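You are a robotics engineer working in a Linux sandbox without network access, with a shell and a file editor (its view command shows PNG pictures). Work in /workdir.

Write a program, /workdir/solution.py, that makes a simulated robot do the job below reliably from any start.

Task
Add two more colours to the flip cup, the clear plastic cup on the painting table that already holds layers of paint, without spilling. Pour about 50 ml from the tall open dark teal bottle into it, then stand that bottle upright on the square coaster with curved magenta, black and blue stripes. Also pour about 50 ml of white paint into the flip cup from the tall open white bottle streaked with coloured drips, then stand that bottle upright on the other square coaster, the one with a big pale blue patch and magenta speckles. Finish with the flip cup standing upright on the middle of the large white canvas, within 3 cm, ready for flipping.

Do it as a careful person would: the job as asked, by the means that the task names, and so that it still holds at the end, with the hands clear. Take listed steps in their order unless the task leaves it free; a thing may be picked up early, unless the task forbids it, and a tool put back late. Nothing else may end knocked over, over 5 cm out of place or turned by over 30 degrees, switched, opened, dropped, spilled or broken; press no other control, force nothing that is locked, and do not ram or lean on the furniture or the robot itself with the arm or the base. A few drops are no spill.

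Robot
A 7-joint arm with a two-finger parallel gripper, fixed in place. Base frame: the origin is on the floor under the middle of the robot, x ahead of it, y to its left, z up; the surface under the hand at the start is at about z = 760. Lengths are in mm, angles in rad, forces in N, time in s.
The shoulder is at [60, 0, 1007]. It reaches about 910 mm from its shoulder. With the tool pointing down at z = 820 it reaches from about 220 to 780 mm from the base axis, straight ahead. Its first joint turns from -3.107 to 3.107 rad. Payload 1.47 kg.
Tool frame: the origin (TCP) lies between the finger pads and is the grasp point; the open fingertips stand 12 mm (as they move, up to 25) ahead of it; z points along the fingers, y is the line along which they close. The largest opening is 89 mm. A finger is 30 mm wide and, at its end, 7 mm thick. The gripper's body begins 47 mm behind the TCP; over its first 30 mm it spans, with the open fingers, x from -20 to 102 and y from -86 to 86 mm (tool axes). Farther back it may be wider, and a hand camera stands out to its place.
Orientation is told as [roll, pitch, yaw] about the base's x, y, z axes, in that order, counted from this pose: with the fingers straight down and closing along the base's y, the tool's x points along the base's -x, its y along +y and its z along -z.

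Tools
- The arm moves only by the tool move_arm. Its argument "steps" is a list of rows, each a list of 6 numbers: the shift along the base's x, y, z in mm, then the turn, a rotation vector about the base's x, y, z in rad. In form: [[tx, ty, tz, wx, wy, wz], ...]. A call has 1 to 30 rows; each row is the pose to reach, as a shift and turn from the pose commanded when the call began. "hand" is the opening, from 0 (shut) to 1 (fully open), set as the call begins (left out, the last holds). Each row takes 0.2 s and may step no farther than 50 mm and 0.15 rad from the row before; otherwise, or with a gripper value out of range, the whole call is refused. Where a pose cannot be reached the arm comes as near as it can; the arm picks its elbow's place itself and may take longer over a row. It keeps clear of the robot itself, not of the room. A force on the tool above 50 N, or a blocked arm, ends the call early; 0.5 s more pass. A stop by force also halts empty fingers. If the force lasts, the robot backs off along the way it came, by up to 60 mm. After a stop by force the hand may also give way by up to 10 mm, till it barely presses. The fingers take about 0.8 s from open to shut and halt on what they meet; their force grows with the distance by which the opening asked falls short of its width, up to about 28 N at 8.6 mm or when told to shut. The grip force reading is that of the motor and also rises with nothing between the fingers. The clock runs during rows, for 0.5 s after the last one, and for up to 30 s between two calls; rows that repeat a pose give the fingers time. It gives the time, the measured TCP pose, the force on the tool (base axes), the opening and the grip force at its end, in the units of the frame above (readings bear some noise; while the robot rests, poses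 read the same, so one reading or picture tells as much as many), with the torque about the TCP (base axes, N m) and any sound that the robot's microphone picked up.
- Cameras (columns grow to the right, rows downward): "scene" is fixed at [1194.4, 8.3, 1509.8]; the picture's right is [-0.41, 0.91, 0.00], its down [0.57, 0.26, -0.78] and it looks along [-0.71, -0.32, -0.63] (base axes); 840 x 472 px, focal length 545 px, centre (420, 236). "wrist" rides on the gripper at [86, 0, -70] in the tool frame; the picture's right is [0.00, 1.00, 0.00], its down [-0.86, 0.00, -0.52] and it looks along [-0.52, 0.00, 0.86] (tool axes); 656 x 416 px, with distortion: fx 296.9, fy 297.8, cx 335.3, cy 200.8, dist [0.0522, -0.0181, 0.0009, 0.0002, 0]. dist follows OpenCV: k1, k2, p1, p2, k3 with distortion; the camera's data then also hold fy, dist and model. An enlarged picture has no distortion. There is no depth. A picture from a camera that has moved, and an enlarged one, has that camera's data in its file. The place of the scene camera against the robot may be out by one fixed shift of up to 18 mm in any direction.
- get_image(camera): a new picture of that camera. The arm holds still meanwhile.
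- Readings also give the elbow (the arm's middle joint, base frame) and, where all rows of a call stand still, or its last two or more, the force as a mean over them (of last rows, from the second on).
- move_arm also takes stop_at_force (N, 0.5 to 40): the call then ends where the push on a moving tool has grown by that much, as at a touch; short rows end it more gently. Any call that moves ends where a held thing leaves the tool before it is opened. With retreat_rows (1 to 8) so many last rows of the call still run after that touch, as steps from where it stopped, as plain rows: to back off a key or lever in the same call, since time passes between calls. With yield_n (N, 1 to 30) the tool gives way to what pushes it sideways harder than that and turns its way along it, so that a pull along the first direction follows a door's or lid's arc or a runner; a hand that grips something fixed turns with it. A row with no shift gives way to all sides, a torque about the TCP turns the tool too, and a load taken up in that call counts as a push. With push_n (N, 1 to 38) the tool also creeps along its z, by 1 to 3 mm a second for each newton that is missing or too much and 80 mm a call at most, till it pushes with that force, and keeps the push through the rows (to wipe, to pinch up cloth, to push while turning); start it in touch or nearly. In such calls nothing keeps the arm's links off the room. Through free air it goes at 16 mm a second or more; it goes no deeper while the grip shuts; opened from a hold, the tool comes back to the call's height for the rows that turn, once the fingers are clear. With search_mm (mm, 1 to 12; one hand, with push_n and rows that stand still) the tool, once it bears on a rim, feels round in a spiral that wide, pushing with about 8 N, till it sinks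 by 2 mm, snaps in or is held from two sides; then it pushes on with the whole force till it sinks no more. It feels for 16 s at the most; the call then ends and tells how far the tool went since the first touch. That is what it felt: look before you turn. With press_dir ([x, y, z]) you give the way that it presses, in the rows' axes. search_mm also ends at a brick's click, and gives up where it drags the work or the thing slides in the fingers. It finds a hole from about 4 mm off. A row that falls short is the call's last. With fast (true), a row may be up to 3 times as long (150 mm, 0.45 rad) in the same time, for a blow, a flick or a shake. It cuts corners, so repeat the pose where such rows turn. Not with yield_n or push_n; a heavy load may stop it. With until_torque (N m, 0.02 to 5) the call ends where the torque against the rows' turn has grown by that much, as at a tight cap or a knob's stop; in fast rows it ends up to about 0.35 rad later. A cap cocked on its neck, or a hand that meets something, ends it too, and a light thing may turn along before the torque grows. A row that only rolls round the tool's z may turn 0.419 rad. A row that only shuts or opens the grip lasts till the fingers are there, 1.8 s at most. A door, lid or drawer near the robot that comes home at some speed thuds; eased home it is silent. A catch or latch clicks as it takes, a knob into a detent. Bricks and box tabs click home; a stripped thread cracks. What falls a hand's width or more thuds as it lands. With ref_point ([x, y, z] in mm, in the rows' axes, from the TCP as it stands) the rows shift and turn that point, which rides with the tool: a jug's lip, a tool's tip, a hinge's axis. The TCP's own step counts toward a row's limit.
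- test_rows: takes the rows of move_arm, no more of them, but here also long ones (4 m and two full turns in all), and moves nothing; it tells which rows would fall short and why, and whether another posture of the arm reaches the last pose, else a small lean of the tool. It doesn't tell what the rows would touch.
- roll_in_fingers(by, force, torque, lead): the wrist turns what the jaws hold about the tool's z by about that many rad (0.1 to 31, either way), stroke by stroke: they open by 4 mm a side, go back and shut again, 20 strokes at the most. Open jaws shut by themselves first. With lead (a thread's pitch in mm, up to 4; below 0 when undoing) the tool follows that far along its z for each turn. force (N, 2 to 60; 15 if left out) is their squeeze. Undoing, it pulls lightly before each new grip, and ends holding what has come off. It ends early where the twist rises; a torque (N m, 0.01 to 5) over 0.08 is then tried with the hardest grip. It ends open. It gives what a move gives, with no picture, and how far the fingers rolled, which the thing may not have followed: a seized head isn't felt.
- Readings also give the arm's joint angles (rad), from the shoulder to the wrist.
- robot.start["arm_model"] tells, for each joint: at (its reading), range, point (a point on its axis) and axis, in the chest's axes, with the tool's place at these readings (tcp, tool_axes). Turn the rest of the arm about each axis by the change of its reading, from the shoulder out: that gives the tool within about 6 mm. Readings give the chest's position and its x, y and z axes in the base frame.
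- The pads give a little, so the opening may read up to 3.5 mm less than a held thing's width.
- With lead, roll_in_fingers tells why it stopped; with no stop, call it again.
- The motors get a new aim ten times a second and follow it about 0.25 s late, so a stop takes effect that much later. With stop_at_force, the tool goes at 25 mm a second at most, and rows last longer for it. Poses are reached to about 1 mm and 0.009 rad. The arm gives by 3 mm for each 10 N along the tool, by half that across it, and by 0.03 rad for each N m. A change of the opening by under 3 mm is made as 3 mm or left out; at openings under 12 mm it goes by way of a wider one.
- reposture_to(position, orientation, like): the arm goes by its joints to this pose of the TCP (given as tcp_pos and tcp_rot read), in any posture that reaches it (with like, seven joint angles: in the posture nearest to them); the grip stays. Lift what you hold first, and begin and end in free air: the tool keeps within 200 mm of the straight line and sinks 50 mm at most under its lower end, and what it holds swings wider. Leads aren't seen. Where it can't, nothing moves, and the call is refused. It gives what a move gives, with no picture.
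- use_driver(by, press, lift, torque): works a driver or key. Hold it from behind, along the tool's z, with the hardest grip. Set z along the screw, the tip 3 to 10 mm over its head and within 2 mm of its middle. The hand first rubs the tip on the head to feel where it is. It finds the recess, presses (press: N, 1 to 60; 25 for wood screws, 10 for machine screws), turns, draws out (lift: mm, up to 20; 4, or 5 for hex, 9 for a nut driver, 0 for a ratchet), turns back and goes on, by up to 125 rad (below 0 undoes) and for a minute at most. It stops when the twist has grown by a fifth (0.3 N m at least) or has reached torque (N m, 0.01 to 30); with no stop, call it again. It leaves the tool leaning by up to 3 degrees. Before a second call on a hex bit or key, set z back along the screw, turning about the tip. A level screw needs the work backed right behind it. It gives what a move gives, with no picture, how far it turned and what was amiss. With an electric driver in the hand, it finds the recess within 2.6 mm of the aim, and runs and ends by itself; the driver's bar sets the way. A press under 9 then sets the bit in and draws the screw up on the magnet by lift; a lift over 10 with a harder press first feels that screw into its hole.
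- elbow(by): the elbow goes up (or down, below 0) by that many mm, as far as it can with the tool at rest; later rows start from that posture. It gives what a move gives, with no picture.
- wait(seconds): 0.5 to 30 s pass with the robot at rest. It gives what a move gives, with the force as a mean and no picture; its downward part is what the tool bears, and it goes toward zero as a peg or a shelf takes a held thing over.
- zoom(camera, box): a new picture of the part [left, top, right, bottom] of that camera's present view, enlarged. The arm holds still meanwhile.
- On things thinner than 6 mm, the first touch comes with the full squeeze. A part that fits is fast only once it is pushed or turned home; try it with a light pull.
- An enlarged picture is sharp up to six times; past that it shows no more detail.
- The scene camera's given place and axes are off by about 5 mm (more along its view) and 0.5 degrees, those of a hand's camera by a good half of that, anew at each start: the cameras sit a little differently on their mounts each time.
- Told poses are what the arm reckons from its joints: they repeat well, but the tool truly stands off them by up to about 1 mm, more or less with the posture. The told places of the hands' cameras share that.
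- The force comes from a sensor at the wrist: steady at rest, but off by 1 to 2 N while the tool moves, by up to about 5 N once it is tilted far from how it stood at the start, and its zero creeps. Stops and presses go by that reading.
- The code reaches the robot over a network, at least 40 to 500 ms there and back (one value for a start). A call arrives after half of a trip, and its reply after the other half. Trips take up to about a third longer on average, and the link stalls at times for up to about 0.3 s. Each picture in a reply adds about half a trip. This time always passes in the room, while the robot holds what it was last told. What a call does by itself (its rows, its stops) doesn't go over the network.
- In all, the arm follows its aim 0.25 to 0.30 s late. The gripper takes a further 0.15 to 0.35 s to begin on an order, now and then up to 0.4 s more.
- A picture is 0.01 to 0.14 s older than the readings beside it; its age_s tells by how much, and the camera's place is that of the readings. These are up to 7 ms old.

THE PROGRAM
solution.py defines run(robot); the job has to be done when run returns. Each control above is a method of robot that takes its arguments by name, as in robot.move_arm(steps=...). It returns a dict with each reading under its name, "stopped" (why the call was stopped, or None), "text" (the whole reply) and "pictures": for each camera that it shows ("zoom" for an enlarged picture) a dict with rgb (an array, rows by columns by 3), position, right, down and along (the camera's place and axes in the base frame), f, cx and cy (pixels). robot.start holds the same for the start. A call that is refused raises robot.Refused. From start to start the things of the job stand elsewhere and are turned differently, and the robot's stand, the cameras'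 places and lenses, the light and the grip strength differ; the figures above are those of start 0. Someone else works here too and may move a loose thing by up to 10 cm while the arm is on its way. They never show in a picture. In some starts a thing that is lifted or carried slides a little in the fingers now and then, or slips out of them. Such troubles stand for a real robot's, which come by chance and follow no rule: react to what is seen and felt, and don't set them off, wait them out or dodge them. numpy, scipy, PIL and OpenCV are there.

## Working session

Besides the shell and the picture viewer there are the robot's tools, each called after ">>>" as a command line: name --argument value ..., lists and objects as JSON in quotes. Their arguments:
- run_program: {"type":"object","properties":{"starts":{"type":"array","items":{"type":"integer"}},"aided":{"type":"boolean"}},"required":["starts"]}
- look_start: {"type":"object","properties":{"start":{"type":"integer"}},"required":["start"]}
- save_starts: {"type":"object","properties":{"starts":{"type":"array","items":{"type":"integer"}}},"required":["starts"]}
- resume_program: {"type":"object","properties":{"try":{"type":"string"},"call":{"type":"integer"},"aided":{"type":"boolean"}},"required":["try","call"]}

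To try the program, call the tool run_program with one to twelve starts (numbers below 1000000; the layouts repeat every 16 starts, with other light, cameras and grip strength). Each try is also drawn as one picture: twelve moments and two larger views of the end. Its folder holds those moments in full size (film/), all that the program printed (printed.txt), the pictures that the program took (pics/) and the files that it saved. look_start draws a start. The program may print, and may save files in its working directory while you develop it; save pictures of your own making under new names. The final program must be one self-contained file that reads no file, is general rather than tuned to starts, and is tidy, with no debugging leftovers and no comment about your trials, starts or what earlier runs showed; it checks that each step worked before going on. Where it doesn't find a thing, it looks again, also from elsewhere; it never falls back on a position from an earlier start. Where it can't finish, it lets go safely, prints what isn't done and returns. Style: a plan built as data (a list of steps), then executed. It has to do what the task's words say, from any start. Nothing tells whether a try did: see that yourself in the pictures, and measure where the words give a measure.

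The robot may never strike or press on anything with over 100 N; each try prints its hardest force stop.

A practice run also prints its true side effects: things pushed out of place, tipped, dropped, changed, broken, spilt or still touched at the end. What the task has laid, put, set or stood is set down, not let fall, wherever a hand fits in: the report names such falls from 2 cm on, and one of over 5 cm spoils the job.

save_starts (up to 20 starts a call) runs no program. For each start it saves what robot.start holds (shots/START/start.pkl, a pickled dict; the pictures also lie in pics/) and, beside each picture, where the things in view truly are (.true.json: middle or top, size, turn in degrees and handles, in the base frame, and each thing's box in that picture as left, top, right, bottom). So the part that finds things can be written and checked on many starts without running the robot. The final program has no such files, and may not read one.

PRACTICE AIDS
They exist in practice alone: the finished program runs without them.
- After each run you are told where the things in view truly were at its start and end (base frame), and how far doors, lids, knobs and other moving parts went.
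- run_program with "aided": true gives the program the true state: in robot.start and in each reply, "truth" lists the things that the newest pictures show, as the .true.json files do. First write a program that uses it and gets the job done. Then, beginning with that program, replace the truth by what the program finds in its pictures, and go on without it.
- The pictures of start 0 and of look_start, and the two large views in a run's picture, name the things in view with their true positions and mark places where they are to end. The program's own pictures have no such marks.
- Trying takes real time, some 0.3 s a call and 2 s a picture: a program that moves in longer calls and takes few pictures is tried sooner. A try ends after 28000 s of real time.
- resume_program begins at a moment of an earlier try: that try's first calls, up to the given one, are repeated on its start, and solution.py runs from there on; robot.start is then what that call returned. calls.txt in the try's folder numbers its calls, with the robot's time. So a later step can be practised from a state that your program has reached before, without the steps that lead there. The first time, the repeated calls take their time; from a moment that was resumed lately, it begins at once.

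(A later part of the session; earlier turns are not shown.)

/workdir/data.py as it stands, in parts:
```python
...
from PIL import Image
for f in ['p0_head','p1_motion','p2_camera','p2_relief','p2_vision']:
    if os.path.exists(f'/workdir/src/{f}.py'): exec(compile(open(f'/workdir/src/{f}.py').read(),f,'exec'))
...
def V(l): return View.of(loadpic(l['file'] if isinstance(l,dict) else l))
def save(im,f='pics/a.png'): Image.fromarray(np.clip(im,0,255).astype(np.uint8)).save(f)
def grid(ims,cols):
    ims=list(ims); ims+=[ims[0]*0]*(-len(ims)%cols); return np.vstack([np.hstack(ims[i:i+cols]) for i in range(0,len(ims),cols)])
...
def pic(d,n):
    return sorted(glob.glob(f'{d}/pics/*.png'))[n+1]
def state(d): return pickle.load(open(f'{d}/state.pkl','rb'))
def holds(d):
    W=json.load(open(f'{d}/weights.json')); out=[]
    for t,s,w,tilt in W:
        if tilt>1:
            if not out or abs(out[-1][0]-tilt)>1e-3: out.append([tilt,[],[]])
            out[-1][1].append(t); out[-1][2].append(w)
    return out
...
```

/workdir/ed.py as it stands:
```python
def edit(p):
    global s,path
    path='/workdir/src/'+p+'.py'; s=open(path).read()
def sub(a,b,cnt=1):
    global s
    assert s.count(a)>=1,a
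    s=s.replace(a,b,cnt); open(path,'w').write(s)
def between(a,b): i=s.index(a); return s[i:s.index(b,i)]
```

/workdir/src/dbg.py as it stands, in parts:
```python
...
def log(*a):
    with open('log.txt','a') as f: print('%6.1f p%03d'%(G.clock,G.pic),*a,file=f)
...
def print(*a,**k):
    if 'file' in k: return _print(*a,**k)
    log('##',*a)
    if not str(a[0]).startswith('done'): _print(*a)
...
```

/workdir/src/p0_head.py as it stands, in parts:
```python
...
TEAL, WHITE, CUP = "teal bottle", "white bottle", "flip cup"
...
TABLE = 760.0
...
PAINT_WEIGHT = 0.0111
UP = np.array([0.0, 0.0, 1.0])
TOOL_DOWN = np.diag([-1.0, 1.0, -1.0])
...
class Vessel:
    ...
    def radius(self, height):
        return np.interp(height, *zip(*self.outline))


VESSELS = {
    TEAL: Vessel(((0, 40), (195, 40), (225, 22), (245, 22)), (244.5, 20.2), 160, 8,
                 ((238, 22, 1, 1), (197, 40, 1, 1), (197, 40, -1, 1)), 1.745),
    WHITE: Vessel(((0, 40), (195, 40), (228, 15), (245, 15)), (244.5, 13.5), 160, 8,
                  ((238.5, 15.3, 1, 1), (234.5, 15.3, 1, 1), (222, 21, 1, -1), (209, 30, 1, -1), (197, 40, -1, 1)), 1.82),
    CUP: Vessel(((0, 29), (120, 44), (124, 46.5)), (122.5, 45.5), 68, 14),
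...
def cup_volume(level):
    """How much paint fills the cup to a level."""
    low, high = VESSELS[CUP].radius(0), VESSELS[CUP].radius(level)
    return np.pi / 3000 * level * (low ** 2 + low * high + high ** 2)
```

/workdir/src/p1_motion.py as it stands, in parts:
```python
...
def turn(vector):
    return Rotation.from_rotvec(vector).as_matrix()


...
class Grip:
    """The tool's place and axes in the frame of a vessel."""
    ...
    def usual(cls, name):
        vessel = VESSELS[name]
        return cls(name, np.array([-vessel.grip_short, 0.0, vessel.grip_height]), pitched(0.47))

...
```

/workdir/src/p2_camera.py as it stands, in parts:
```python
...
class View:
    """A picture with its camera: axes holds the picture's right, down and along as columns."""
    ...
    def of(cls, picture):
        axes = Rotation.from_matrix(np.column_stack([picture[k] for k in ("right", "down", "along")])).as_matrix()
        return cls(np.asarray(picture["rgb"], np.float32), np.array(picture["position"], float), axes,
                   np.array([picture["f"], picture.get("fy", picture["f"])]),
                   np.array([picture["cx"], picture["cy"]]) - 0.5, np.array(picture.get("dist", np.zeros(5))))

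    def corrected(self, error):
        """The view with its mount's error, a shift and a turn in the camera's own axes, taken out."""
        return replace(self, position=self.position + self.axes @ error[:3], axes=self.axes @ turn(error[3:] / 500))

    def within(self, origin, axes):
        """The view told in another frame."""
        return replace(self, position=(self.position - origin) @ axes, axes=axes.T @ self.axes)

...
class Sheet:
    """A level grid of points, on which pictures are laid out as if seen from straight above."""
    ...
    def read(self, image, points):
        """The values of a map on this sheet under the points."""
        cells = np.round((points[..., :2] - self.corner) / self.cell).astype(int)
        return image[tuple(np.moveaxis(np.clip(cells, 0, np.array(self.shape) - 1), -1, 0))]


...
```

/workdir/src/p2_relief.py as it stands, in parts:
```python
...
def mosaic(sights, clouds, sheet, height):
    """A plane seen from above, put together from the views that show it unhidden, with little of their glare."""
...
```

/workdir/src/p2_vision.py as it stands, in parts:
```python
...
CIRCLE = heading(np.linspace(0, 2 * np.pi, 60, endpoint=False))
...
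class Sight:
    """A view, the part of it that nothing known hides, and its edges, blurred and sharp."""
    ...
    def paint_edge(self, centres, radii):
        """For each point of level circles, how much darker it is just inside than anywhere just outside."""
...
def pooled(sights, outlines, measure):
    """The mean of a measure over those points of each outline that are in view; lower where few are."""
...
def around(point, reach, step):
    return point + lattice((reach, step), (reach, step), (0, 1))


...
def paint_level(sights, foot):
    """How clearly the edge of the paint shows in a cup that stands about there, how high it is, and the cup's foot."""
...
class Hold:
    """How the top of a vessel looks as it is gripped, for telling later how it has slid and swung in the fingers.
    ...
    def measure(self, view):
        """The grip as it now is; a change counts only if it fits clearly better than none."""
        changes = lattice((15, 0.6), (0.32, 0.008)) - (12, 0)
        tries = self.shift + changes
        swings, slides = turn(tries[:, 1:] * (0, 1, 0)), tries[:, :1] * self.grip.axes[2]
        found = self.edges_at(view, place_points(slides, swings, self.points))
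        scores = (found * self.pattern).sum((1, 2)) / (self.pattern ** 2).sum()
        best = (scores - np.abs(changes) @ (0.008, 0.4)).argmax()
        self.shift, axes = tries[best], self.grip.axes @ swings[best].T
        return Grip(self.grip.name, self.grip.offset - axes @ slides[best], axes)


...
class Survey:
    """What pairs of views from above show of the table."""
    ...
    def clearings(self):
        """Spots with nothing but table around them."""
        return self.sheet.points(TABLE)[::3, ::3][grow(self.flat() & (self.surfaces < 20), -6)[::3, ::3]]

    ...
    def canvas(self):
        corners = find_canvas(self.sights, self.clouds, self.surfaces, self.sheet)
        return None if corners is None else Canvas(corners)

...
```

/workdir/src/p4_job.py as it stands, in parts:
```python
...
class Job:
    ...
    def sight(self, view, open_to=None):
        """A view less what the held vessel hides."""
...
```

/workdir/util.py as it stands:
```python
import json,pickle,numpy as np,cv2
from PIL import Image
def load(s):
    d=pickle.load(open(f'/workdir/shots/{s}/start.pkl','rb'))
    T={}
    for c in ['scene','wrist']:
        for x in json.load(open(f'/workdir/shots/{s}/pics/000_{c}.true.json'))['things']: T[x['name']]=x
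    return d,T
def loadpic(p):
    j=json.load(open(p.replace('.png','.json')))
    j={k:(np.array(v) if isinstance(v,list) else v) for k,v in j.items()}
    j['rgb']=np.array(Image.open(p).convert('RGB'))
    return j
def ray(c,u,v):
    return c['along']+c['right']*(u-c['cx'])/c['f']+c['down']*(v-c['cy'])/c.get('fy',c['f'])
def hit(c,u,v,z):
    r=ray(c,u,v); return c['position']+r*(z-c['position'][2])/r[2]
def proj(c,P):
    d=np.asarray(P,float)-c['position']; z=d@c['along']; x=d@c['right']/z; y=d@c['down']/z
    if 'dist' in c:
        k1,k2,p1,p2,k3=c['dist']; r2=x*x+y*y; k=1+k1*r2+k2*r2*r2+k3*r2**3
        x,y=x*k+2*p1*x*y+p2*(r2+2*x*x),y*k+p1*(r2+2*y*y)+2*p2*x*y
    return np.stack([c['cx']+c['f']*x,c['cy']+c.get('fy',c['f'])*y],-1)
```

```bash
cd /workdir && show(){ awk -v a=$2 -v b=$3 '$1>=a && $1<=b' runs/013_start$1/log.txt | grep -v riser | sed -E 's/ +/ /g; s/^ //; s/stopped in row/row/; s/the force on the tool changed by as much as was ask.? //' | cut -c1-135; }; show 51 266 310; echo; show 51 465 740
```

```text
266.5 p048 hold [-12. 0.12] w 76.8
266.5 p049 LEVEL teal 267.7 score 0.69 cup [235.01 541.43 760. ]
275.3 p049 ## done: pour 50 ml from teal bottle -> flip cup
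275.3 p050 hold [-12.6 0.12] w 76.8
275.3 p051 find white scene 0.47 shift [ 1. -3.2] err [ 0.3 -1.1]
275.3 p052 find flip scene 0.70 shift [0. 0.8] err [-1. 1.2]
275.3 p053 follow stripe [ 36. 591. 767.] err [-3. 2.] 2s 0.93 [0. 0. 0.] 0.93 [0. 0. 0.]
275.3 p053 plan ['stand'] teal cost 1.5 e1500 2s 
287.4 p054 hold [-17.4 0.1] w 76.8
287.4 p055 follow stripe [ 36. 591. 767.] err [-3. 2.] 3s 0.78 [-1. 2. -0.02] 0.78 [-1. 2. -0.02]
292.6 p056 hold [-17.4 0.1] w 76.8
292.6 p057 follow stripe [ 36. 591. 767.] err [-3. 2.] 2s 0.67 [-1. 1. -0.02] 0.67 [-1. 1. -0.02]
299.8 p057 stopped row 11: [41.6, 588.7, 946.6] [0.6, 0.1, -3.2] 76.8
301.1 p057 stopped row 3: [41.9, 589.6, 946.5] [0.6, -0.3, -2.7] 76.8
301.1 p057 lowered [ 35.83 590.91 769.18 2.85 0. 0. ]
303.5 p057 TRUTH MOVED teal paint bottle [31.0, 593.0, 892.0] [22.0, 595.0, 889.0] 0
307.6 p059 find teal wrist 0.72 shift [-16.2 3.8] err [-2.4 -0.3]
307.6 p060 follow stripe [ 36. 591. 767.] err [-3. 2.] 4s 0.04 [3. 0. 0.] 0.41 [-67. 39. -0.3]
307.6 p060 ## failed: stand teal bottle -> striped coaster: the teal bottle stands 17 mm off the middle of the striped coaster

465.8 p102 find teal wrist 0.65 shift [-2.2 -1.8] err [-4. -1.8]
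465.8 p103 follow stripe [ 36. 591. 767.] err [-3. 2.] 3s 0.23 [2. 6. 0.06] 0.45 [-47. 32. 0.04]
465.8 p103 ## done: stand teal bottle -> striped coaster
472.3 p104 find teal scene 0.65 shift [2.5 3.8] err [-1.5 2. ]
472.3 p105 find white scene 0.46 shift [ 0.5 -1. ] err [ 0. -0.1]
472.3 p106 find flip scene 0.70 shift [ 0.5 -0.5] err [-0.2 1.4]
472.3 p106 plan ['pick', 'pour', 'stand'] white cost 7.9 e1500 5s [ 2.48 -1.49 275. 45. ]
484.4 p107 find white wrist 0.53 shift [-1.8 -1. ] err [-2.2 -0.1]
487.0 p108 find white wrist 0.50 shift [-0.8 0. ] err [-3. -0.1]
489.4 p109 find white wrist 0.53 shift [-2. -0.5] err [-5. -0.6]
491.4 p110 find white wrist 0.45 shift [ 0.8 -0.2] err [-4.2 -0.8]
498.8 p110 closed 79.2 19.8 [1.5, -0.6, 3.2]
503.0 p111 picked weight 1.85
503.0 p111 ## done: pick white bottle
503.0 p112 hold [-17.4 0.01] w 78.8
503.0 p113 find teal scene 0.66 shift [2.8 3.8] err [-1.3 2. ]
503.0 p114 find flip scene 0.67 shift [-1.5 0.2] err [-2.2 2.2]
503.0 p114 plan ['pour', 'stand'] white cost 8.0 e1500 6s [ 2.33 -1.48 275. 110. ]
513.6 p114 stopped row 6: the held thing left the tool; the commanded pose is [235.1, 324.6, 1059.3] [0.9, -0.7, -0.4] 68.8
513.6 p114 ## failed: pour 50 ml from white bottle -> flip cup: the arm did not get there: row 6: the held thing left the tool; the com
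520.6 p114 let go
581.8 p138 find teal wrist 0.67 shift [0.5 2.8] err [-3.5 1. ]
581.8 p138 find white wrist 0.46 shift [-3.2 -5.8] err [-1.7 2.6]
581.8 p138 find flip wrist 0.59 shift [-0.2 0. ] err [-1. 1.9]
581.8 p138 survey 12 missing [] errors [-3.68 -2.6 2.18 -1.66 2.33 -3.91] [-9.45 -5.54 -2.85 -1.37 -3.86 0.72] 14s
581.8 p138 teal b err [-3.5 1. ] white err [-1.7 2.6] flip c err [-1. 1.9] speckl err [-2. 1.7] stripe err [-3. 2.] canvas err [-5.5 3.
581.8 p138 ## done: survey
581.8 p138 make room [] False
581.8 p138 ## done: make room
581.8 p139 find teal scene 0.66 shift [1.5 0.2] err [-2. 1.2]
581.8 p140 find white scene 0.43 shift [ 2.2 -2.8] err [ 0.5 -0.2]
581.8 p141 find flip scene 0.69 shift [ 0.2 -0.8] err [-0.7 1.2]
581.8 p141 plan ['pick', 'pour', 'stand'] white cost 7.7 e1500 5s [ 2.62 -1.53 275. 45. ]
619.1 p142 find white wrist 0.53 shift [-0.8 -3. ] err [-2.5 -0.4]
621.6 p143 find white wrist 0.47 shift [-0.2 -0.2] err [-2.7 -0.7]
624.0 p144 find white wrist 0.50 shift [-2. 0.2] err [-4.7 -0.4]
626.1 p145 find white wrist 0.43 shift [ 0.8 -0.8] err [-4. -1.2]
633.4 p145 closed 76.8 20.0 [1.2, -0.2, -0.6]
637.0 p146 picked weight 6.44
637.0 p146 ## done: pick white bottle
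637.0 p147 hold [-0. 0.] w 76.8
637.0 p148 find teal scene 0.66 shift [1.5 0.2] err [-2. 1.2]
637.0 p149 find flip scene 0.69 shift [ 0.2 -0.8] err [-0.7 1.2]
637.0 p149 plan ['pour', 'stand'] white cost 7.2 e1500 5s [ 2.23 -1.51 275. 45. ]
655.3 p150 hold [-0. 0.] w 76.8
655.3 p151 LEVEL white 262.2 score 0.57 cup [236.41 541.08 760. ]
663.5 p152 hold [-0. 0.] w 76.8
663.5 p153 find flip scene 0.70 shift [-2.8 4. ] err [-2.3 4.1]
720.6 p153 DOSE white wanted 50.0 felt 51.0 tilt 1.646 rate 10.8 weight 6.44
727.9 p154 hold [-0. 0.] w 76.8
727.9 p156 find flip wrist 0.76 shift [-1.5 1.2] err [-1.1 1.3]
727.9 p156 LEVEL white nan score 0.13 cup [234.91 542.33 760. ]
736.6 p156 ## done: pour 50 ml from white bottle -> flip cup
736.6 p157 hold [-0. 0.] w 76.8
736.6 p158 find teal scene 0.66 shift [1.5 0.2] err [-2. 1.2]
736.6 p159 find flip scene 0.76 shift [0.2 0. ] err [-0.8 1.3]
736.6 p160 follow speckl [200. 694. 767.] err [-2. 1.7] 2s 0.98 [0. 1. 0.] 0.98 [0. 1. 0.]
736.6 p160 plan ['stand'] white cost 1.6 e1500 2s 
```

```bash
cd /workdir && ls runs/013_start51 runs/013_start51/pics | head -16; cat runs/013_start51/pics/056*.json | head -c 900; echo; sed -n 1,3p runs/013_start51/calls.txt | cut -c1-300; grep -n '' runs/013_start51/calls.txt | sed -n 175,185p | cut -c1-200; python - <<'E'
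import json
for s in (48,51,53,55):
    W=json.load(open(f'/workdir/runs/013_start{s}/weights.json')); print(s,[(t,round(w,2)) for t,sec,w,_ in W if sec in(1,3)])
E
```

```text
runs/013_start51:
calls.txt
film
film.png
log.txt
pics
printed.txt
solution.py
state.pkl
weights.json

runs/013_start51/pics:
000_scene.json
000_scene.png
000_wrist.json
000_wrist.png
{"position": [653.8, 310.0, 1310.3], "right": [0.8227, -0.5685, 0.0018], "down": [-0.5595, -0.8102, -0.1748], "along": [0.1008, 0.1427, -0.9846], "f": 296.9, "cx": 335.3, "cy": 200.8, "fy": 297.8, "dist": [0.0522, -0.0181, 0.0009, 0.0002, 0], "model": "radial", "age_s": 0.029}
1 1.7 s move_arm
2 3.6 s reposture_to
3 5.5 s reposture_to
175:175 293.2 s zoom
176:176 296.9 s move_arm
177:177 299.8 s move_arm
178:178 301.1 s move_arm
179:179 303.5 s move_arm
180:180 305.3 s move_arm
181:181 305.4 s get_image
182:182 307.6 s move_arm
183:183 307.7 s get_image
184:184 309.2 s zoom
185:185 315.3 s move_arm
48 [(130.7, 0.99), (137.4, 6.26), (156.8, 5.91), (211.3, 5.67), (239.5, 5.34), (266.7, 5.08), (365.6, -0.0), (372.4, 3.99), (394.6, 3.77), (456.2, 3.24)]
51 [(112.3, -1.75), (118.6, 3.65), (142.0, 4.19), (217.8, 3.96), (242.0, 3.77), (266.5, 3.63), (429.1, -0.44), (435.5, 3.57), (496.0, -1.45), (503.0, 0.4), (630.5, -1.35), (637.0, 5.09), (655.3, 5.11)]
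53 [(213.2, -0.87), (225.1, 1.73), (439.3, 0.02), (446.1, 4.25), (475.3, 4.33), (532.8, 3.88), (557.4, 3.85), (722.6, -0.39), (729.0, 2.99), (788.6, -2.54), (795.1, 4.33), (816.8, 4.11), (902.1, 3.8)]
55 [(123.7, -2.12), (129.9, 3.1), (153.1, 5.18), (212.0, 5.0), (235.8, 4.83), (257.4, 4.56), (328.8, 0.86), (335.0, 5.05), (353.5, 4.41), (411.0, 4.12)]
```

```bash
cd /workdir && rm -f pics/a.png && python - <<'E'
exec(open('data.py').read())
d='runs/013_start51'
ims=[cv2.resize(V(pic(d,n)).image,(492,312)) for n in (32,36,44,56,57,58)]
d='runs/013_start55'
ims+=[cv2.resize(V(pic(d,n)).image,(492,312)) for n in (32,56,57)]
save(grid(ims,3))
E
awk '$1>=125 && $1<=300' runs/013_start55/log.txt | grep -E 'hold|lowered|TRUTH|closed' | grep -v riser; awk '$1>=105 && $1<=300' runs/013_start51/log.txt | grep -E 'hold|closed'
```

```text
 126.4 p031 closed 78.9 27.6 [-1.8, 0.2, 2.1]
 129.9 p033 hold [-0.  0.] w 78.9
 153.1 p036 hold [-1.2  -0.01] w 78.0
 160.7 p038 hold [-1.2  -0.01] w 78.0
 212.0 p040 hold [-1.2   0.05] w 77.5
 219.2 p042 hold [-1.2   0.06] w 77.5
 235.8 p044 hold [-1.2   0.06] w 77.5
 242.7 p046 hold [-5.4  0.1] w 77.3
 257.4 p048 hold [-12.6   0.1] w 76.8
 264.4 p050 hold [-24.    0.1] w 76.8
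 275.3 p054 hold [-24.    0.1] w 76.8
 280.1 p056 hold [-24.    0.1] w 76.8
 288.6 p057 lowered [ 80.43 502.04 768.5   -3.02  -0.     0.  ]
 291.0 p057 TRUTH MOVED teal paint bottle [74.0, 501.0, 891.0] [66.0, 500.0, 889.0] 0
 115.0 p031 closed 78.8 20.0 [0.5, 0.6, 3.5]
 118.6 p033 hold [-0.  0.] w 78.8
 142.0 p036 hold [-1.2  -0.01] w 78.0
 149.3 p038 hold [-1.8   0.02] w 78.0
 217.8 p040 hold [-1.8   0.02] w 78.0
 224.6 p042 hold [-3.6   0.09] w 77.2
 242.0 p044 hold [-5.4   0.12] w 77.2
 249.9 p046 hold [-6.    0.11] w 77.2
 266.5 p048 hold [-12.     0.12] w 76.8
 275.3 p050 hold [-12.6    0.12] w 76.8
 287.4 p054 hold [-17.4   0.1] w 76.8
 292.6 p056 hold [-17.4   0.1] w 76.8
```

View /workdir/pics/a.png

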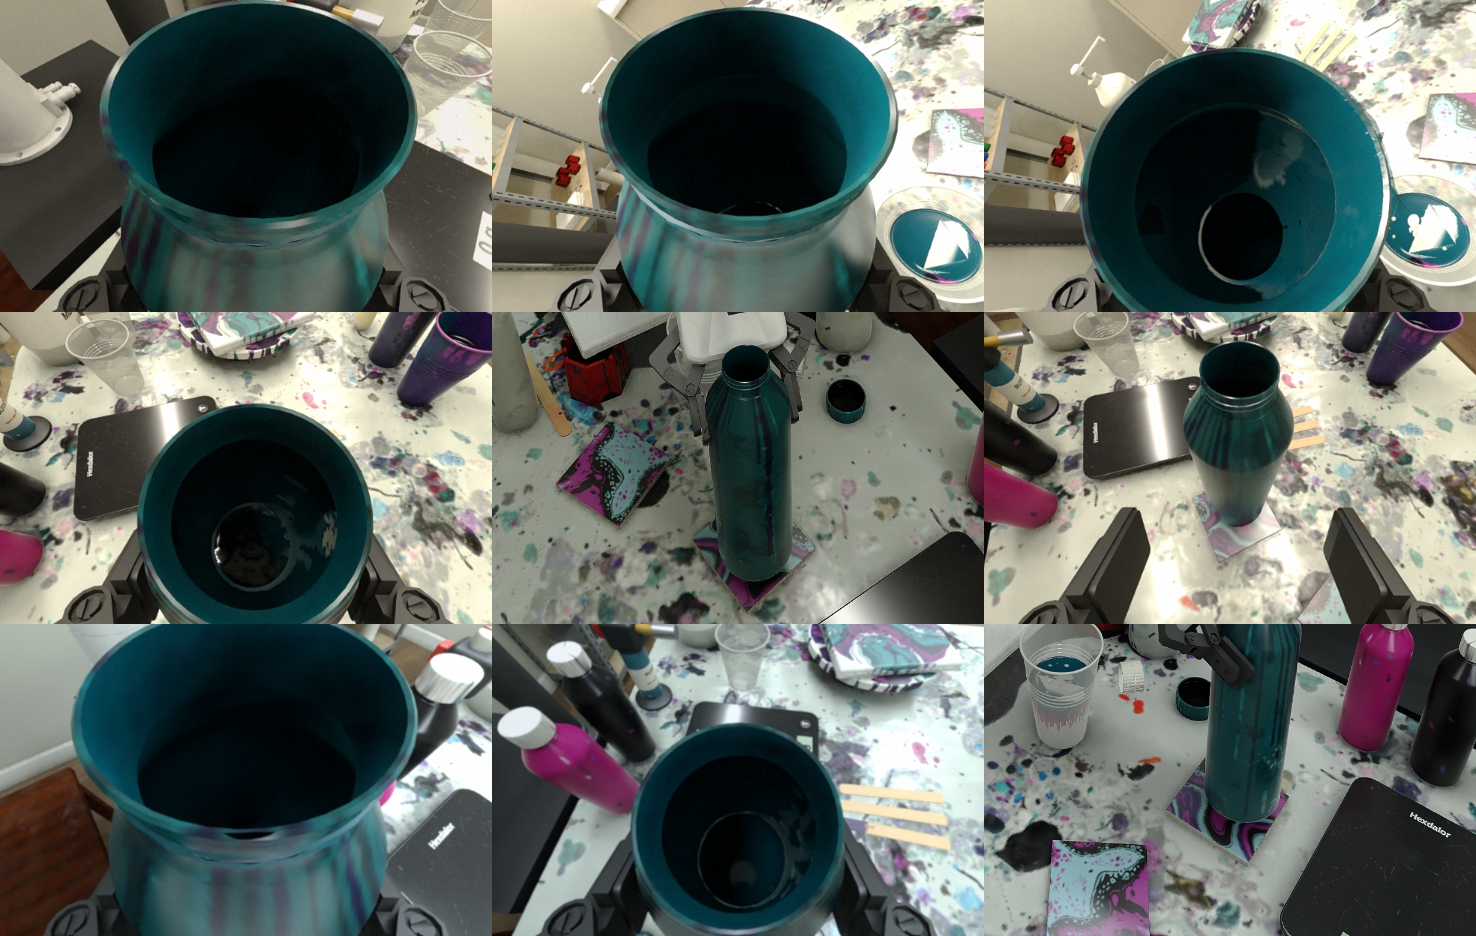

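```bash
cd /workdir && for s in 48 49 50 51 52 53 54 55; do echo -n "== $s: "; grep -E 'hold|closed|lowered' runs/013_start$s/log.txt | sed -E 's/ +/ /g; s/^ //' | awk '$3=="closed"{printf "\n  C%s/%s ",$4,$5; last=""} $3=="hold"{gsub(/[\[\]]/,""); v=sprintf("%.0f,%.2f",$4,$5); if(v!=last) printf "%d:%s ",$1,v; last=v} $3=="lowered"{gsub(/[\[\]]/,""); printf "L%d:z%.1f ",$1,$6}'; echo; done
```

```text
== 48: 
  C79.2/27.6 137:-0,0.00 249:-0,-0.01 266:-0,0.00 286:-1,-0.01 L301:z766.5 
  C78.8/27.2 372:-0,0.00 505:-0,-0.01 L519:z767.7 
  C79.2/27.7 666:-0,0.00 L692:z760.8 
  C79.6/27.9 849:-0,0.00 L878:z760.6 
  C76.9/27.9 1034:-0,0.00 1053:1,0.01 L1063:z760.2 
== 49: 
  C73.2/12.1 134:-0,0.00 140:-0,-0.02 142:-0,-0.01 L149:z760.8 
  C76.8/28.1 215:-0,0.00 235:-15,0.05 298:-14,0.05 L330:z767.8 
  C77.5/27.6 379:-0,0.00 397:-8,0.00 405:-13,0.04 458:-15,0.03 486:-16,0.02 510:-21,0.03 L525:z763.3 
  C73.6/13.0 584:-2,0.00 L605:z839.7 
== 50: 
  C79.2/21.2 147:-0,0.00 183:-1,-0.02 193:-0,-0.02 247:-1,-0.02 283:-2,-0.03 L321:z767.0 
== 51: 
  C78.8/20.0 118:-0,0.00 142:-1,-0.01 149:-2,0.02 224:-4,0.09 242:-5,0.12 249:-6,0.11 266:-12,0.12 275:-13,0.12 287:-17,0.10 L301:z769.2 
  C79.6/20.0 435:-16,0.01 L458:z768.4 
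  C79.2/19.8 503:-17,0.01 
  C76.8/20.0 637:-0,0.00 L761:z767.6 
  C76.8/20.6 886:-0,0.00 L910:z768.1 
  C76.8/20.4 1037:-0,0.00 L1060:z768.2 
== 52: 
  C73.5/13.0 160:-1,0.01 169:-2,0.01 173:-1,0.00 L181:z762.1 
  C78.1/28.1 253:-0,0.00 335:-0,0.01 391:-1,0.01 397:-0,0.01 L408:z768.0 
  C77.5/27.5 462:-0,0.00 484:-1,0.00 502:1,0.01 568:-1,0.00 594:1,0.01 L605:z767.8 
  C73.5/11.8 674:-1,0.00 690:1,-0.01 L706:z840.1 
  C79.2/27.5 879:-0,0.00 L932:z767.1 
== 53: 
  C74.5/10.9 225:-1,0.00 232:-0,0.00 235:-1,0.00 L242:z762.0 
  C79.2/23.6 446:-0,0.00 L592:z767.8 
  C78.8/23.9 729:-0,0.00 L750:z767.2 
  C78.1/23.8 795:-0,0.00 816:-1,-0.01 831:-1,0.00 902:-1,0.01 913:-0,0.02 L965:z767.8 
== 54: 
  C79.5/27.7 154:-0,0.00 239:-0,0.01 276:-0,0.00 L316:z767.5 
  C79.2/27.4 373:-0,0.00 502:-1,-0.01 L531:z767.5 
  C79.5/27.4 689:-0,0.00 L716:z767.5 
== 55: 
  C78.9/27.6 129:-0,0.00 153:-1,-0.01 212:-1,0.05 219:-1,0.06 242:-5,0.10 257:-13,0.10 264:-24,0.10 L288:z768.5 
  C78.4/28.2 335:-0,0.00 353:-0,0.02 361:-1,0.02 411:-0,0.02 446:1,0.02 458:-0,0.02 L472:z767.8 
  C73.6/12.7 531:-0,0.00 545:1,-0.02 L553:z840.2 
```

```bash
cd /workdir && rm -f pics/a.png && python - <<'E'
exec(open('data.py').read())
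ims=[]
for s,n in ((51,41),(51,45),(51,49),(51,151),(51,154),(51,155),(53,116),(53,181+1),(53,183),(55,81),(52,93),(49,93)):
    im=cv2.resize(V(pic(f'runs/013_start{s}',n)).image,(492,312)); cv2.putText(im,f'{s} {n}',(5,20),0,.7,(255,255,0),2); ims.append(im)
save(grid(ims,3))
E
```

```text
(no output)
```

View /workdir/pics/a.png

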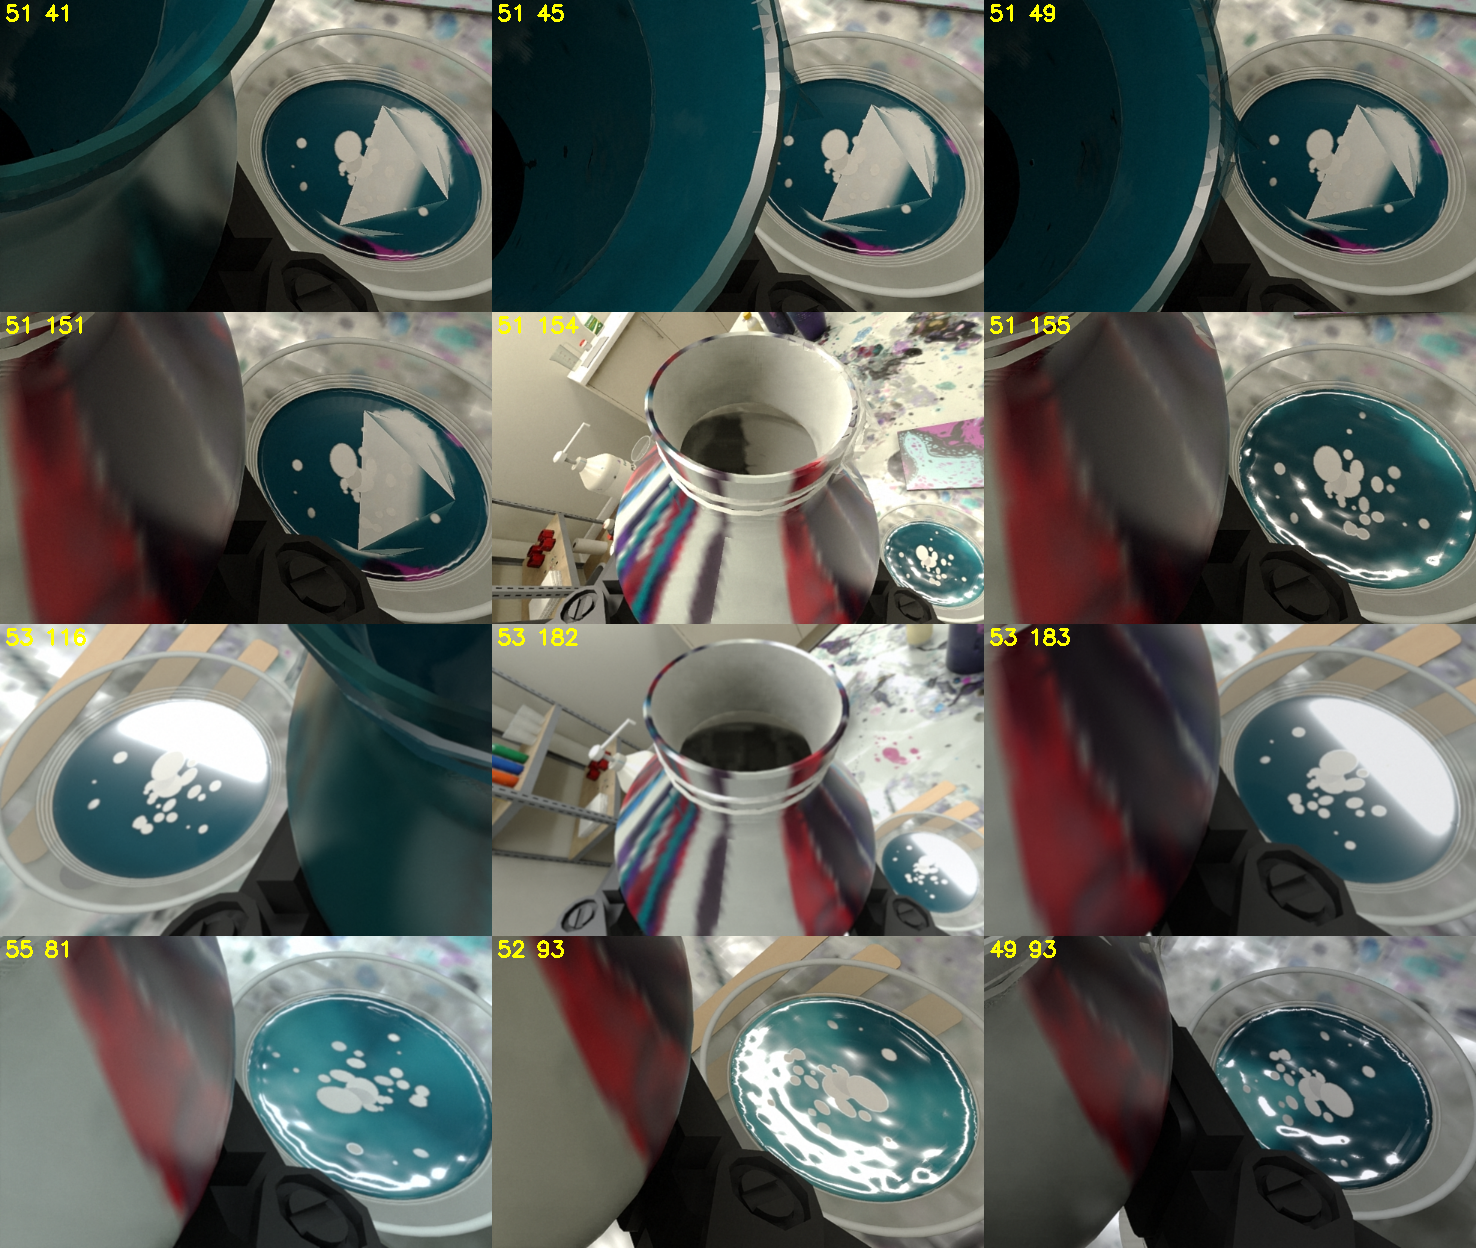

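```bash
cd /workdir && python - <<'E'
exec(open('data.py').read())
import re
for s in range(48,56):
    d=f'runs/013_start{s}'; print('==',s)
    H=holds(d); print(' | '.join('%.3f:'%tilt+' '.join('%.0f'%((w[0]-x)/PAINT_WEIGHT) for x in w[1:]) +('(%d)'%(-w[0]/PAINT_WEIGHT) if tilt>1.55 else '') for tilt,t,w in H if len(w)>1 and (max(abs(w[0]-np.array(w)))/PAINT_WEIGHT>2.5 or tilt>1.62)), 'dt %.2f'%np.diff(H[0][1]).mean())
    e=state(d)[0]['wrist']; foot=None; last=None
    for l in open(d+'/log.txt'):
        if 'LEVEL' in l:
            n=int(l.split()[1][1:]); name=l.split()[3]; n-='nan' in l
            f=np.array([float(x) for x in re.findall(r'[-\d.]+',l.split('cup')[1])])
            sg=[Sight(V(pic(d,n)).corrected(e))]
            r=paint_level(sg,f)
            if name!=last: foot=r[2]; last=name
            hs=np.arange(50,105,0.1); c=foot+hs[:,None]*UP; rad=VESSELS[CUP].radius(hs)
            sc=pooled(sg,c[:,None]+rad[:,None,None]*CIRCLE,lambda sight,near: sight.paint_edge(c[near],rad[near]))
            print('   ',name,l.split()[4],'free %.1f %.2f'%(cup_volume(r[1]),r[0]),(r[2]-foot)[:2],'fixed %.1f %.2f'%(cup_volume(hs[sc.argmax()]),sc.max()))
E
```

```text
== 48
1.444:2 3 | 1.492:-4 -9 | 1.508:5 4 | 1.524:0 5 9 14 19 | 1.533:4 5 9 | 1.572:-3 -3(-381) | 1.588:2 3(-383) | 1.604:-1 -3(-382) | 1.620:-1 -1(-390) | 1.636:4 4 5(-411) | 1.652:-5 -2(-383) | 1.668:1 -2(-373) | 1.684:23(-400) dt 1.25
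    teal 217.0 free 217.9 0.67 [0. 0.] fixed 217.9 0.67
    teal 248.6 free 249.5 0.68 [-0.3   0.05] fixed 251.3 0.67
    teal 257.6 free 259.0 0.66 [ 0.1  -0.35] fixed 262.7 0.65
    teal 270.5 free 271.4 0.67 [-0.2   0.35] fixed 268.2 0.65
    white 266.8 free 266.3 0.69 [0. 0.] fixed 266.3 0.69
    white 308.6 free 308.6 0.62 [-0.2  0.7] fixed 311.0 0.50
    white 315.4 free 315.4 0.60 [-0.35  0.3 ] fixed 316.4 0.54
== 49
1.546:2 3 4 | 1.562:2 5 7 9 10 9(-424) | 1.578:2 4 6 6 8 9(-401) | 1.594:3(-385) | 1.554:-2 -2 -4(-476) | 1.602:4 5 5 5(-433) | 1.618:3 4 6 8 9 12 14 15 16 17 17(-438) | 1.634:3(-400) | 1.644:5 10(-413) dt 1.07
    teal 213.6 free 211.9 0.64 [0. 0.] fixed 211.9 0.64
    teal 257.6 free 256.3 0.62 [0.05 0.2 ] fixed 254.0 0.61
    white 256.7 free 257.6 0.60 [0. 0.] fixed 257.6 0.60
    white 286.0 free 285.0 0.52 [-0.15 -0.35] fixed 284.5 0.51
    white 302.2 free 300.8 0.50 [ 0.4  -0.15] fixed 300.8 0.36
== 50
1.481:-2 -3 | 1.529:-32 -32 | 1.561:4 6 6 10 13 14 16 16 16(-267) | 1.577:4 6(-310) | 1.584:4(-258) dt 1.15
    teal 210.6 free 210.2 0.66 [0. 0.] fixed 210.2 0.66
    teal 247.7 free 248.2 0.65 [ 0.25 -0.35] fixed 248.2 0.52
    teal 257.2 free 257.6 0.64 [ 0.   -0.45] fixed 256.7 0.54
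== 51
1.470:-2 -4 -3 | 1.518:4 4 5 | 1.550:-3 1 -3(-362) | 1.566:-2 0 -3(-378) | 1.598:7 14 19 22(-366) | 1.582:4 3(-458) | 1.598:3 3 1(-458) | 1.614:5 3 2(-456) | 1.630:0 3(-456) | 1.646:16(-445) dt 1.15
    teal 220.0 free 218.3 0.73 [0. 0.] fixed 218.3 0.73
    teal 255.4 free 249.1 0.74 [0.05 0.1 ] fixed 250.4 0.74
    teal 252.2 free 259.5 0.54 [-0.55  0.1 ] fixed 263.1 0.53
    teal 267.7 free 264.0 0.70 [-0.6  0.2] fixed 267.3 0.67
    white 262.2 free 262.7 0.59 [0. 0.] fixed 262.7 0.59
    white nan free 299.3 0.49 [-0.1  -0.05] fixed 299.8 0.48
== 52
1.512:3 4 | 1.544:4 7 11 13 14 15 | 1.560:4(-445) | 1.575:5 10 14 17(-441) | 1.593:2 3(-435) | 1.625:2 4 4(-406) | 1.641:0 1(-421) | 1.657:0 -1(-426) | 1.673:-1 2(-439) | 1.689:1 3(-439) | 1.705:22(-381) dt 1.45
    teal 213.6 free 214.9 0.73 [0. 0.] fixed 214.9 0.73
    teal 234.4 free 235.7 0.65 [ 0.95 -0.05] fixed 241.5 0.35
    teal 265.0 free 266.3 0.71 [ 1.55 -0.1 ] fixed 253.1 0.33
    white 270.5 free 271.0 0.74 [0. 0.] fixed 271.0 0.74
    white 327.8 free 327.3 0.50 [0.45 0.1 ] fixed 331.8 0.42
== 53
1.519:2 4 3 | 1.551:2 3(-401) | 1.567:4 5 8 11 9 12(-421) | 1.583:5(-384) | 1.515:5 3 | 1.531:-3 -2 | 1.627:4 8 13 16 22(-340) | 1.636:4(-305) dt 1.20
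    teal 218.3 free 217.9 0.66 [0. 0.] fixed 217.9 0.66
    teal 255.4 free 254.9 0.70 [ 0.9 -0.2] fixed 247.7 0.51
    teal 265.4 free 265.0 0.41 [ 0.8  -0.25] fixed 259.5 0.26
    white nan free 247.3 0.20 [0. 0.] fixed 247.3 0.20
    white nan free 297.9 0.27 [ 2.   -0.15] fixed 270.5 0.17
    white nan free 313.5 0.34 [2.   0.25] fixed 284.5 0.19
== 54
1.502:4 7 7 5 | 1.534:3 7 6 8 | 1.550:9(-364) | 1.572:4 6 9 13 15 17 19 22 23 23(-326) | 1.588:5(-311) | 1.601:-1 -3(-327) | 1.633:4 5 5(-314) | 1.649:-1 -1(-317) | 1.665:5 6 7 8(-314) | 1.681:1 2(-308) | 1.697:20(-273) dt 1.35
    teal 216.6 free 218.7 0.66 [0. 0.] fixed 218.7 0.66
    teal 223.5 free 222.6 0.72 [-0.6  0. ] fixed 228.3 0.71
    teal 267.3 free 271.4 0.74 [-0.75  0.2 ] fixed 273.3 0.72
    white 274.2 free 274.7 0.75 [0. 0.] fixed 274.7 0.75
    white 315.4 free 314.0 0.69 [-0.45 -0.2 ] fixed 319.9 0.63
    white 325.3 free 325.8 0.64 [-0.55  0.  ] fixed 326.3 0.55
== 55
1.494:-2 -3 -3 | 1.510:3 5 5 5 7 | 1.526:1 3 | 1.542:4 7 10 14 | 1.553:6(-384) | 1.596:3 2 3(-364) | 1.628:0 0 0(-362) | 1.644:1 3(-371) | 1.660:0 1(-359) | 1.676:17(-341) dt 1.10
    teal 211.5 free 211.5 0.72 [0. 0.] fixed 211.5 0.72
    teal 238.8 free 238.8 0.72 [0.   0.25] fixed 237.0 0.71
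    teal 254.0 free 255.8 0.73 [0.05 0.1 ] fixed 257.2 0.72
    teal 259.9 free 259.9 0.73 [0.05 0.3 ] fixed 256.3 0.72
    white 260.4 free 260.4 0.70 [0. 0.] fixed 260.4 0.70
    white 296.5 free 296.5 0.56 [-0.4  -0.05] fixed 299.3 0.51
    white 309.1 free 309.1 0.43 [ 0.   -0.25] fixed 307.6 0.41
```

```bash
cd /workdir && show(){ awk -v a=$2 -v b=$3 '$1>=a && $1<=b' runs/013_start$1/log.txt | grep -v -E 'riser|travel off' | sed -E 's/ +/ /g; s/^ //; s/stopped in row/row/; s/the force on the tool changed by as much as was ask.? //' | cut -c1-175; }; show 50 0 147; show 50 307 330; echo; show 53 0 150;  show 53 250 290; sed -n 50,85p runs/013_start50/calls.txt | awk '{printf "%s:%s ",$2,substr($4,1,4)}'
```

```text
64.3 p024 survey 12 missing [] errors [-0.64 0.68 -1.15 1.1 3.04 -0.46] [14.21 -3.3 -9.4 -1.05 -0.2 -0.61] 11s
64.3 p024 teal b err [-1.6 0.6] white err [-1.9 -0.4] flip c err [-1.4 0.8] speckl err [-1.1 -1. ] stripe err [-2.4 -0.7] canvas err [-4.8 -1. ]
64.3 p024 ## done: survey
64.3 p024 make room [] False
64.3 p024 ## done: make room
64.3 p025 find teal scene 0.53 shift [ 0.5 -1.8] err [-1.1 -1.2]
64.3 p026 find white scene 0.38 shift [ 1.2 -1. ] err [-0.6 -1.4]
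64.3 p027 find flip scene 0.65 shift [ 0.5 -0.8] err [-0.9 0. ]
64.3 p027 plan ['pick', 'pour', 'stand'] teal cost 20.5 e10000 46s [ 0.72 1.52 275. 110. ]
127.8 p028 find teal wrist 0.71 shift [1.8 0. ] err [0.1 0.6]
130.6 p029 find teal wrist 0.68 shift [1.2 0. ] err [1.4 0.6]
133.1 p030 find teal wrist 0.65 shift [0. 0.2] err [1.4 0.8]
135.4 p031 find teal wrist 0.68 shift [-0.2 0.2] err [1.1 1.1]
143.2 p031 closed 79.2 21.2 [0.2, 0.5, 1.0]
307.0 p050 hold [-1.8 -0.03] w 78.9
307.0 p051 follow stripe [ 84. 529. 767.] err [-2.4 -0.7] 3s 0.85 [1. 3. 0.06] 0.85 [1. 3. 0.06]
312.1 p052 hold [-1.8 -0.03] w 78.9
312.1 p053 follow stripe [ 84. 529. 767.] err [-2.4 -0.7] 3s 0.76 [-2. 2. -0.02] 0.76 [-2. 2. -0.02]
320.2 p053 stopped row 12: [91.4, 529.2, 928.8] [0.1, 0.1, -2.6] 78.9
321.5 p053 stopped row 3: [91.5, 528.7, 928.8] [0.1, 0.3, -2.9] 78.9
321.5 p053 lowered [ 83.44 529.77 767. 3.1 -0. -0. ]
328.6 p055 find teal wrist 0.71 shift [-1.5 -1.5] err [-0.1 -1.7]
328.6 p056 follow stripe [ 84. 529. 767.] err [-2.4 -0.7] 4s 0.33 [ 6. -2. 0.08] 0.42 [28. 91. 0.]
328.6 p056 ## done: stand teal bottle -> striped coaster
328.6 p056 ## failed: pick white bottle: no clear way was found
328.6 p056 ## could not let go and get clear: no clear way was found
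328.6 p056 ## not done: survey; make room; pick white bottle; pour 50 ml from white bottle -> flip cup; stand white bottle -> speckled coaster; pick flip cup; stand flip cup -

62.4 p024 survey 12 missing ['canvas'] errors [-1.01 -0.64 3.53 -0.74 0.9 2. ] [ 7.04 -2.31 -9.72 1.19 0.48 0.99] 11s
250.6 p067 find flip wrist 0.43 shift [2.5 0.2] err [ 2.4 -0.4]
250.6 p068 follow clear [ 10. 675. 760.] 0s 0.00 [-6. -6. -0.08] 0.00 [-124. -124. -0.68]
250.6 p068 ## done: stand flip cup -> clear spot
255.8 p069 find teal scene 0.47 shift [-0.8 -1.5] err [-1. -1.7]
255.8 p070 find white scene 0.47 shift [ 0.8 -1.8] err [ 0.2 -2.5]
255.8 p071 find flip scene 0.70 shift [ 0.5 -0.8] err [ 2.9 -1.2]
255.8 p071 plan ['pick', 'pour', 'stand'] teal cost 24.4 e10000 37s [ -3.58 -1.54 275. 110. ]
288.9 p071 REFUSED reposture_to it found no way there; nothing moved
288.9 p071 ## failed: pick teal bottle: the arm found no way: it found no way there; nothing moved
59.1:move 59.3:get_ 62.3:repo 62.5:get_ 64.3:move 64.5:get_ 86.9:zoom 87.7:zoom 88.3:zoom 120.4:repo 122.4:repo 124.5:repo 127.8:move 128.0:get_ 130.6:move 130.7:get_ 133.1:move 133.3:get_ 135.4:move 135.6:get_ 138.6:move 140.3:wait 143.2:move 143.4:get_ 145.4:move 147.1:wait 147.3:get_ 147.7:zoom 148.6:zoom 172.0:move 176.4:move 179.4:move 183.0:wait 183.2:get_ 189.9:zoom 193.5:move 
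```

```bash
cd /workdir && python - <<'E'
exec(open('ed.py').read())
edit('p2_vision')
sub("""        swings, slides = turn(tries[:, 1:] * (0, 1, 0)), tries[:, :1] * self.grip.axes[2]
""","""        swings = turn(tries[:, 1:] * (0, 1, 0))
        slides = tries[:, :1] * (swings @ self.grip.axes[2])
""")
E
python - <<'E'
exec(open('/workdir/data.py').read())
import re
for s,g0,ns in ((51,32,(33,36,42,44,48,50,54,56)),(55,32,(33,36,40,46,48,50,54,56)),(49,80,(81,84,86,88,92,94,98,100)),(49,52,(53,56,60,66,68))):
    d=f'/workdir/runs/013_start{s}'; e=state(d)[0]['wrist']
    st=V(d+'/pics/000_wrist.png'); S=pickle.load(open('/workdir/shots/0/start.pkl','rb'))
    m=View.of(S['pictures']['wrist']).within(np.array(S['tcp_pos']),Rotation.from_euler('xyz',S['tcp_rot']).as_matrix()@TOOL_DOWN)
    ih=lambda n: replace(replace(V(pic(d,n)),position=m.position,axes=m.axes).corrected(e))
    h=Hold(Grip.usual(TEAL if g0<60 else WHITE),ih(g0)); o=[]
    for n in ns: h.measure(ih(n)); o.append(h.shift)
    print(s,*o)
E
```

```text
51 [0.6 0. ] [-0.6  -0.01] [-3.   0.1] [-6.   0.1] [-12.6    0.12] [-13.2    0.12] [-17.4    0.12] [-17.4    0.12]
55 [-0.  0.] [-0.6  -0.01] [-1.2   0.05] [-5.4  0.1] [-12.6    0.11] [-24.     0.13] [-24.6    0.14] [-24.6    0.14]
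49 [-0.  0.] [-7.8   0.01] [-13.8    0.04] [-13.8    0.04] [-13.8    0.04] [-13.8    0.04] [-18.     0.05] [-18.     0.05]
49 [-0.  0.] [-14.4    0.06] [-14.4    0.06] [-14.4    0.05] [-14.4    0.05]
```

```bash
cd /workdir && cat src/p2_relief.py && rm -f pics/a.png && cat >> data.py <<'E'
def survey3(d,n=24):
    e,op=state(d)[:2]; f=f'/tmp/sv_{os.path.basename(d)}.pkl'
    S=Survey([V(pic(d,k)).corrected(e['wrist']) for k in range(1,n+1)],op); return S
E
python - <<'E'
exec(open('data.py').read())
ims=[]
for s in (52,53):
    S=survey3(f'runs/013_start{s}')
    sh=Sheet.around(np.array([250,550]),450,1.25); im=mosaic(S.sights,S.clouds,sh,TABLE)
    for p in S.clearings():
        c=((p[:2]-sh.corner)/sh.cell).astype(int); cv2.circle(im,(int(c[1]),int(c[0])),2,(255,0,0),-1)
    ims.append(im); print(S.canvas())
save(np.hstack(ims))
E
```

```text
# ---------------------------------------------------------------- heights from pairs of pictures

def stereo(a, b, open_to):
    """The points that two views side by side both show, as the pixels of a view straight down; NaN where unsure."""
    focal, shape = 280.0, (470, 740)
    base = np.linalg.norm(b.position - a.position)
    across = (b.position - a.position) / base
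    down = np.cross(across, UP) / np.linalg.norm(across[:2])
    axes = np.column_stack([across, down, np.cross(across, down)])
    along = a.axes[:, 2] @ axes
    centre = np.array(shape[::-1]) / 2 - 1.3 * focal * along[:2] / along[2]
    rows, columns = np.indices(shape)
    rays = np.dstack([(columns - centre[0]) / focal, (rows - centre[1]) / focal, np.ones(shape)]) @ axes.T
    images = [np.clip(70 * np.log(view.sample(view.image, view.position + rays) + 10) - 160, 0, 255).astype(np.uint8)
              for view in (a, b)]
    seen = [view.sample(open_to, view.position + rays) > 0.99 for view in (a, b)]
    matcher = cv2.StereoSGBM_create(4, 64, 5, P1=600, P2=3000, disp12MaxDiff=1, uniquenessRatio=10,
                                    speckleWindowSize=60, speckleRange=1, mode=cv2.STEREO_SGBM_MODE_HH4)
    shift = matcher.compute(*images) / 16
    sound = (shift >= 4) & seen[0] & seen[1][rows, np.maximum(columns - shift.round().astype(int), 0)]
    points = a.position + rays * np.where(sound, focal * base / np.maximum(shift, 1), np.nan)[..., None]
    return View(points.astype(np.float32), a.position, axes, np.full(2, focal), centre, np.zeros(5))


def relief(clouds, sheet):
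    """Two maps of heights: of the surfaces that the views agree on (below zero where there is none),
    and of the space that none of them shows to be free."""
    levels = np.arange(0, SAFE_HEIGHT - TABLE, sheet.cell)
    voxels = (sheet.points(TABLE)[:, :, None] + levels[:, None] * UP).astype(np.float32)
    free, taken = np.zeros((2,) + voxels.shape[:3], np.int16)
    for cloud in clouds:
        heights = cloud.image[..., 2] - TABLE
        room = 1000 - ndimage.maximum_filter(np.nan_to_num(heights, nan=1000), 3)
        free += 1000 - cloud.sample(room, voxels.reshape(len(voxels), -1, 3)).reshape(free.shape) < levels - 8
        cells = np.round((cloud.image[heights > -15] - np.append(sheet.corner, TABLE)) / sheet.cell).astype(int)
        cells[:, 2] = np.maximum(cells[:, 2], 0)
        cells = cells[((cells >= 0) & (cells < free.shape)).all(1)]
        taken += np.bincount(np.ravel_multi_index(cells.T, free.shape), minlength=free.size).reshape(free.shape) >= 5
    solid = (taken >= np.where(levels > sheet.cell, 2, 1)) & (taken > free)
    clear = (free > 0) & (free >= taken)
    return np.where(solid, levels, -1).max(2), np.where(clear.any(2), levels[clear.argmax(2)] - 15, levels[-1])


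def mosaic(sights, clouds, sheet, height):
    """A plane seen from above, put together from the views that show it unhidden, with little of their glare."""
    points = sheet.points(height)
    layers = []
    for sight, cloud in zip(sights, clouds):
        hiding = grow(cloud.image[..., 2] > height + 30, 3).astype(np.float32)
        shown = sight.shows(points) & (cloud.sample(hiding, points) == 0)
        layers.append(np.where(shown[..., None], sight.view.sample(sight.view.image, points), 999).astype(np.int16))
    layers = np.sort(layers, 0)
    rank = np.maximum(0, ((layers < 999).sum(0) - 1) // 3)
    return (np.take_along_axis(layers, rank[None], 0)[0] % 999).astype(np.float32)
<__main__.Canvas object at 0x7f912f66dd30>
None
```

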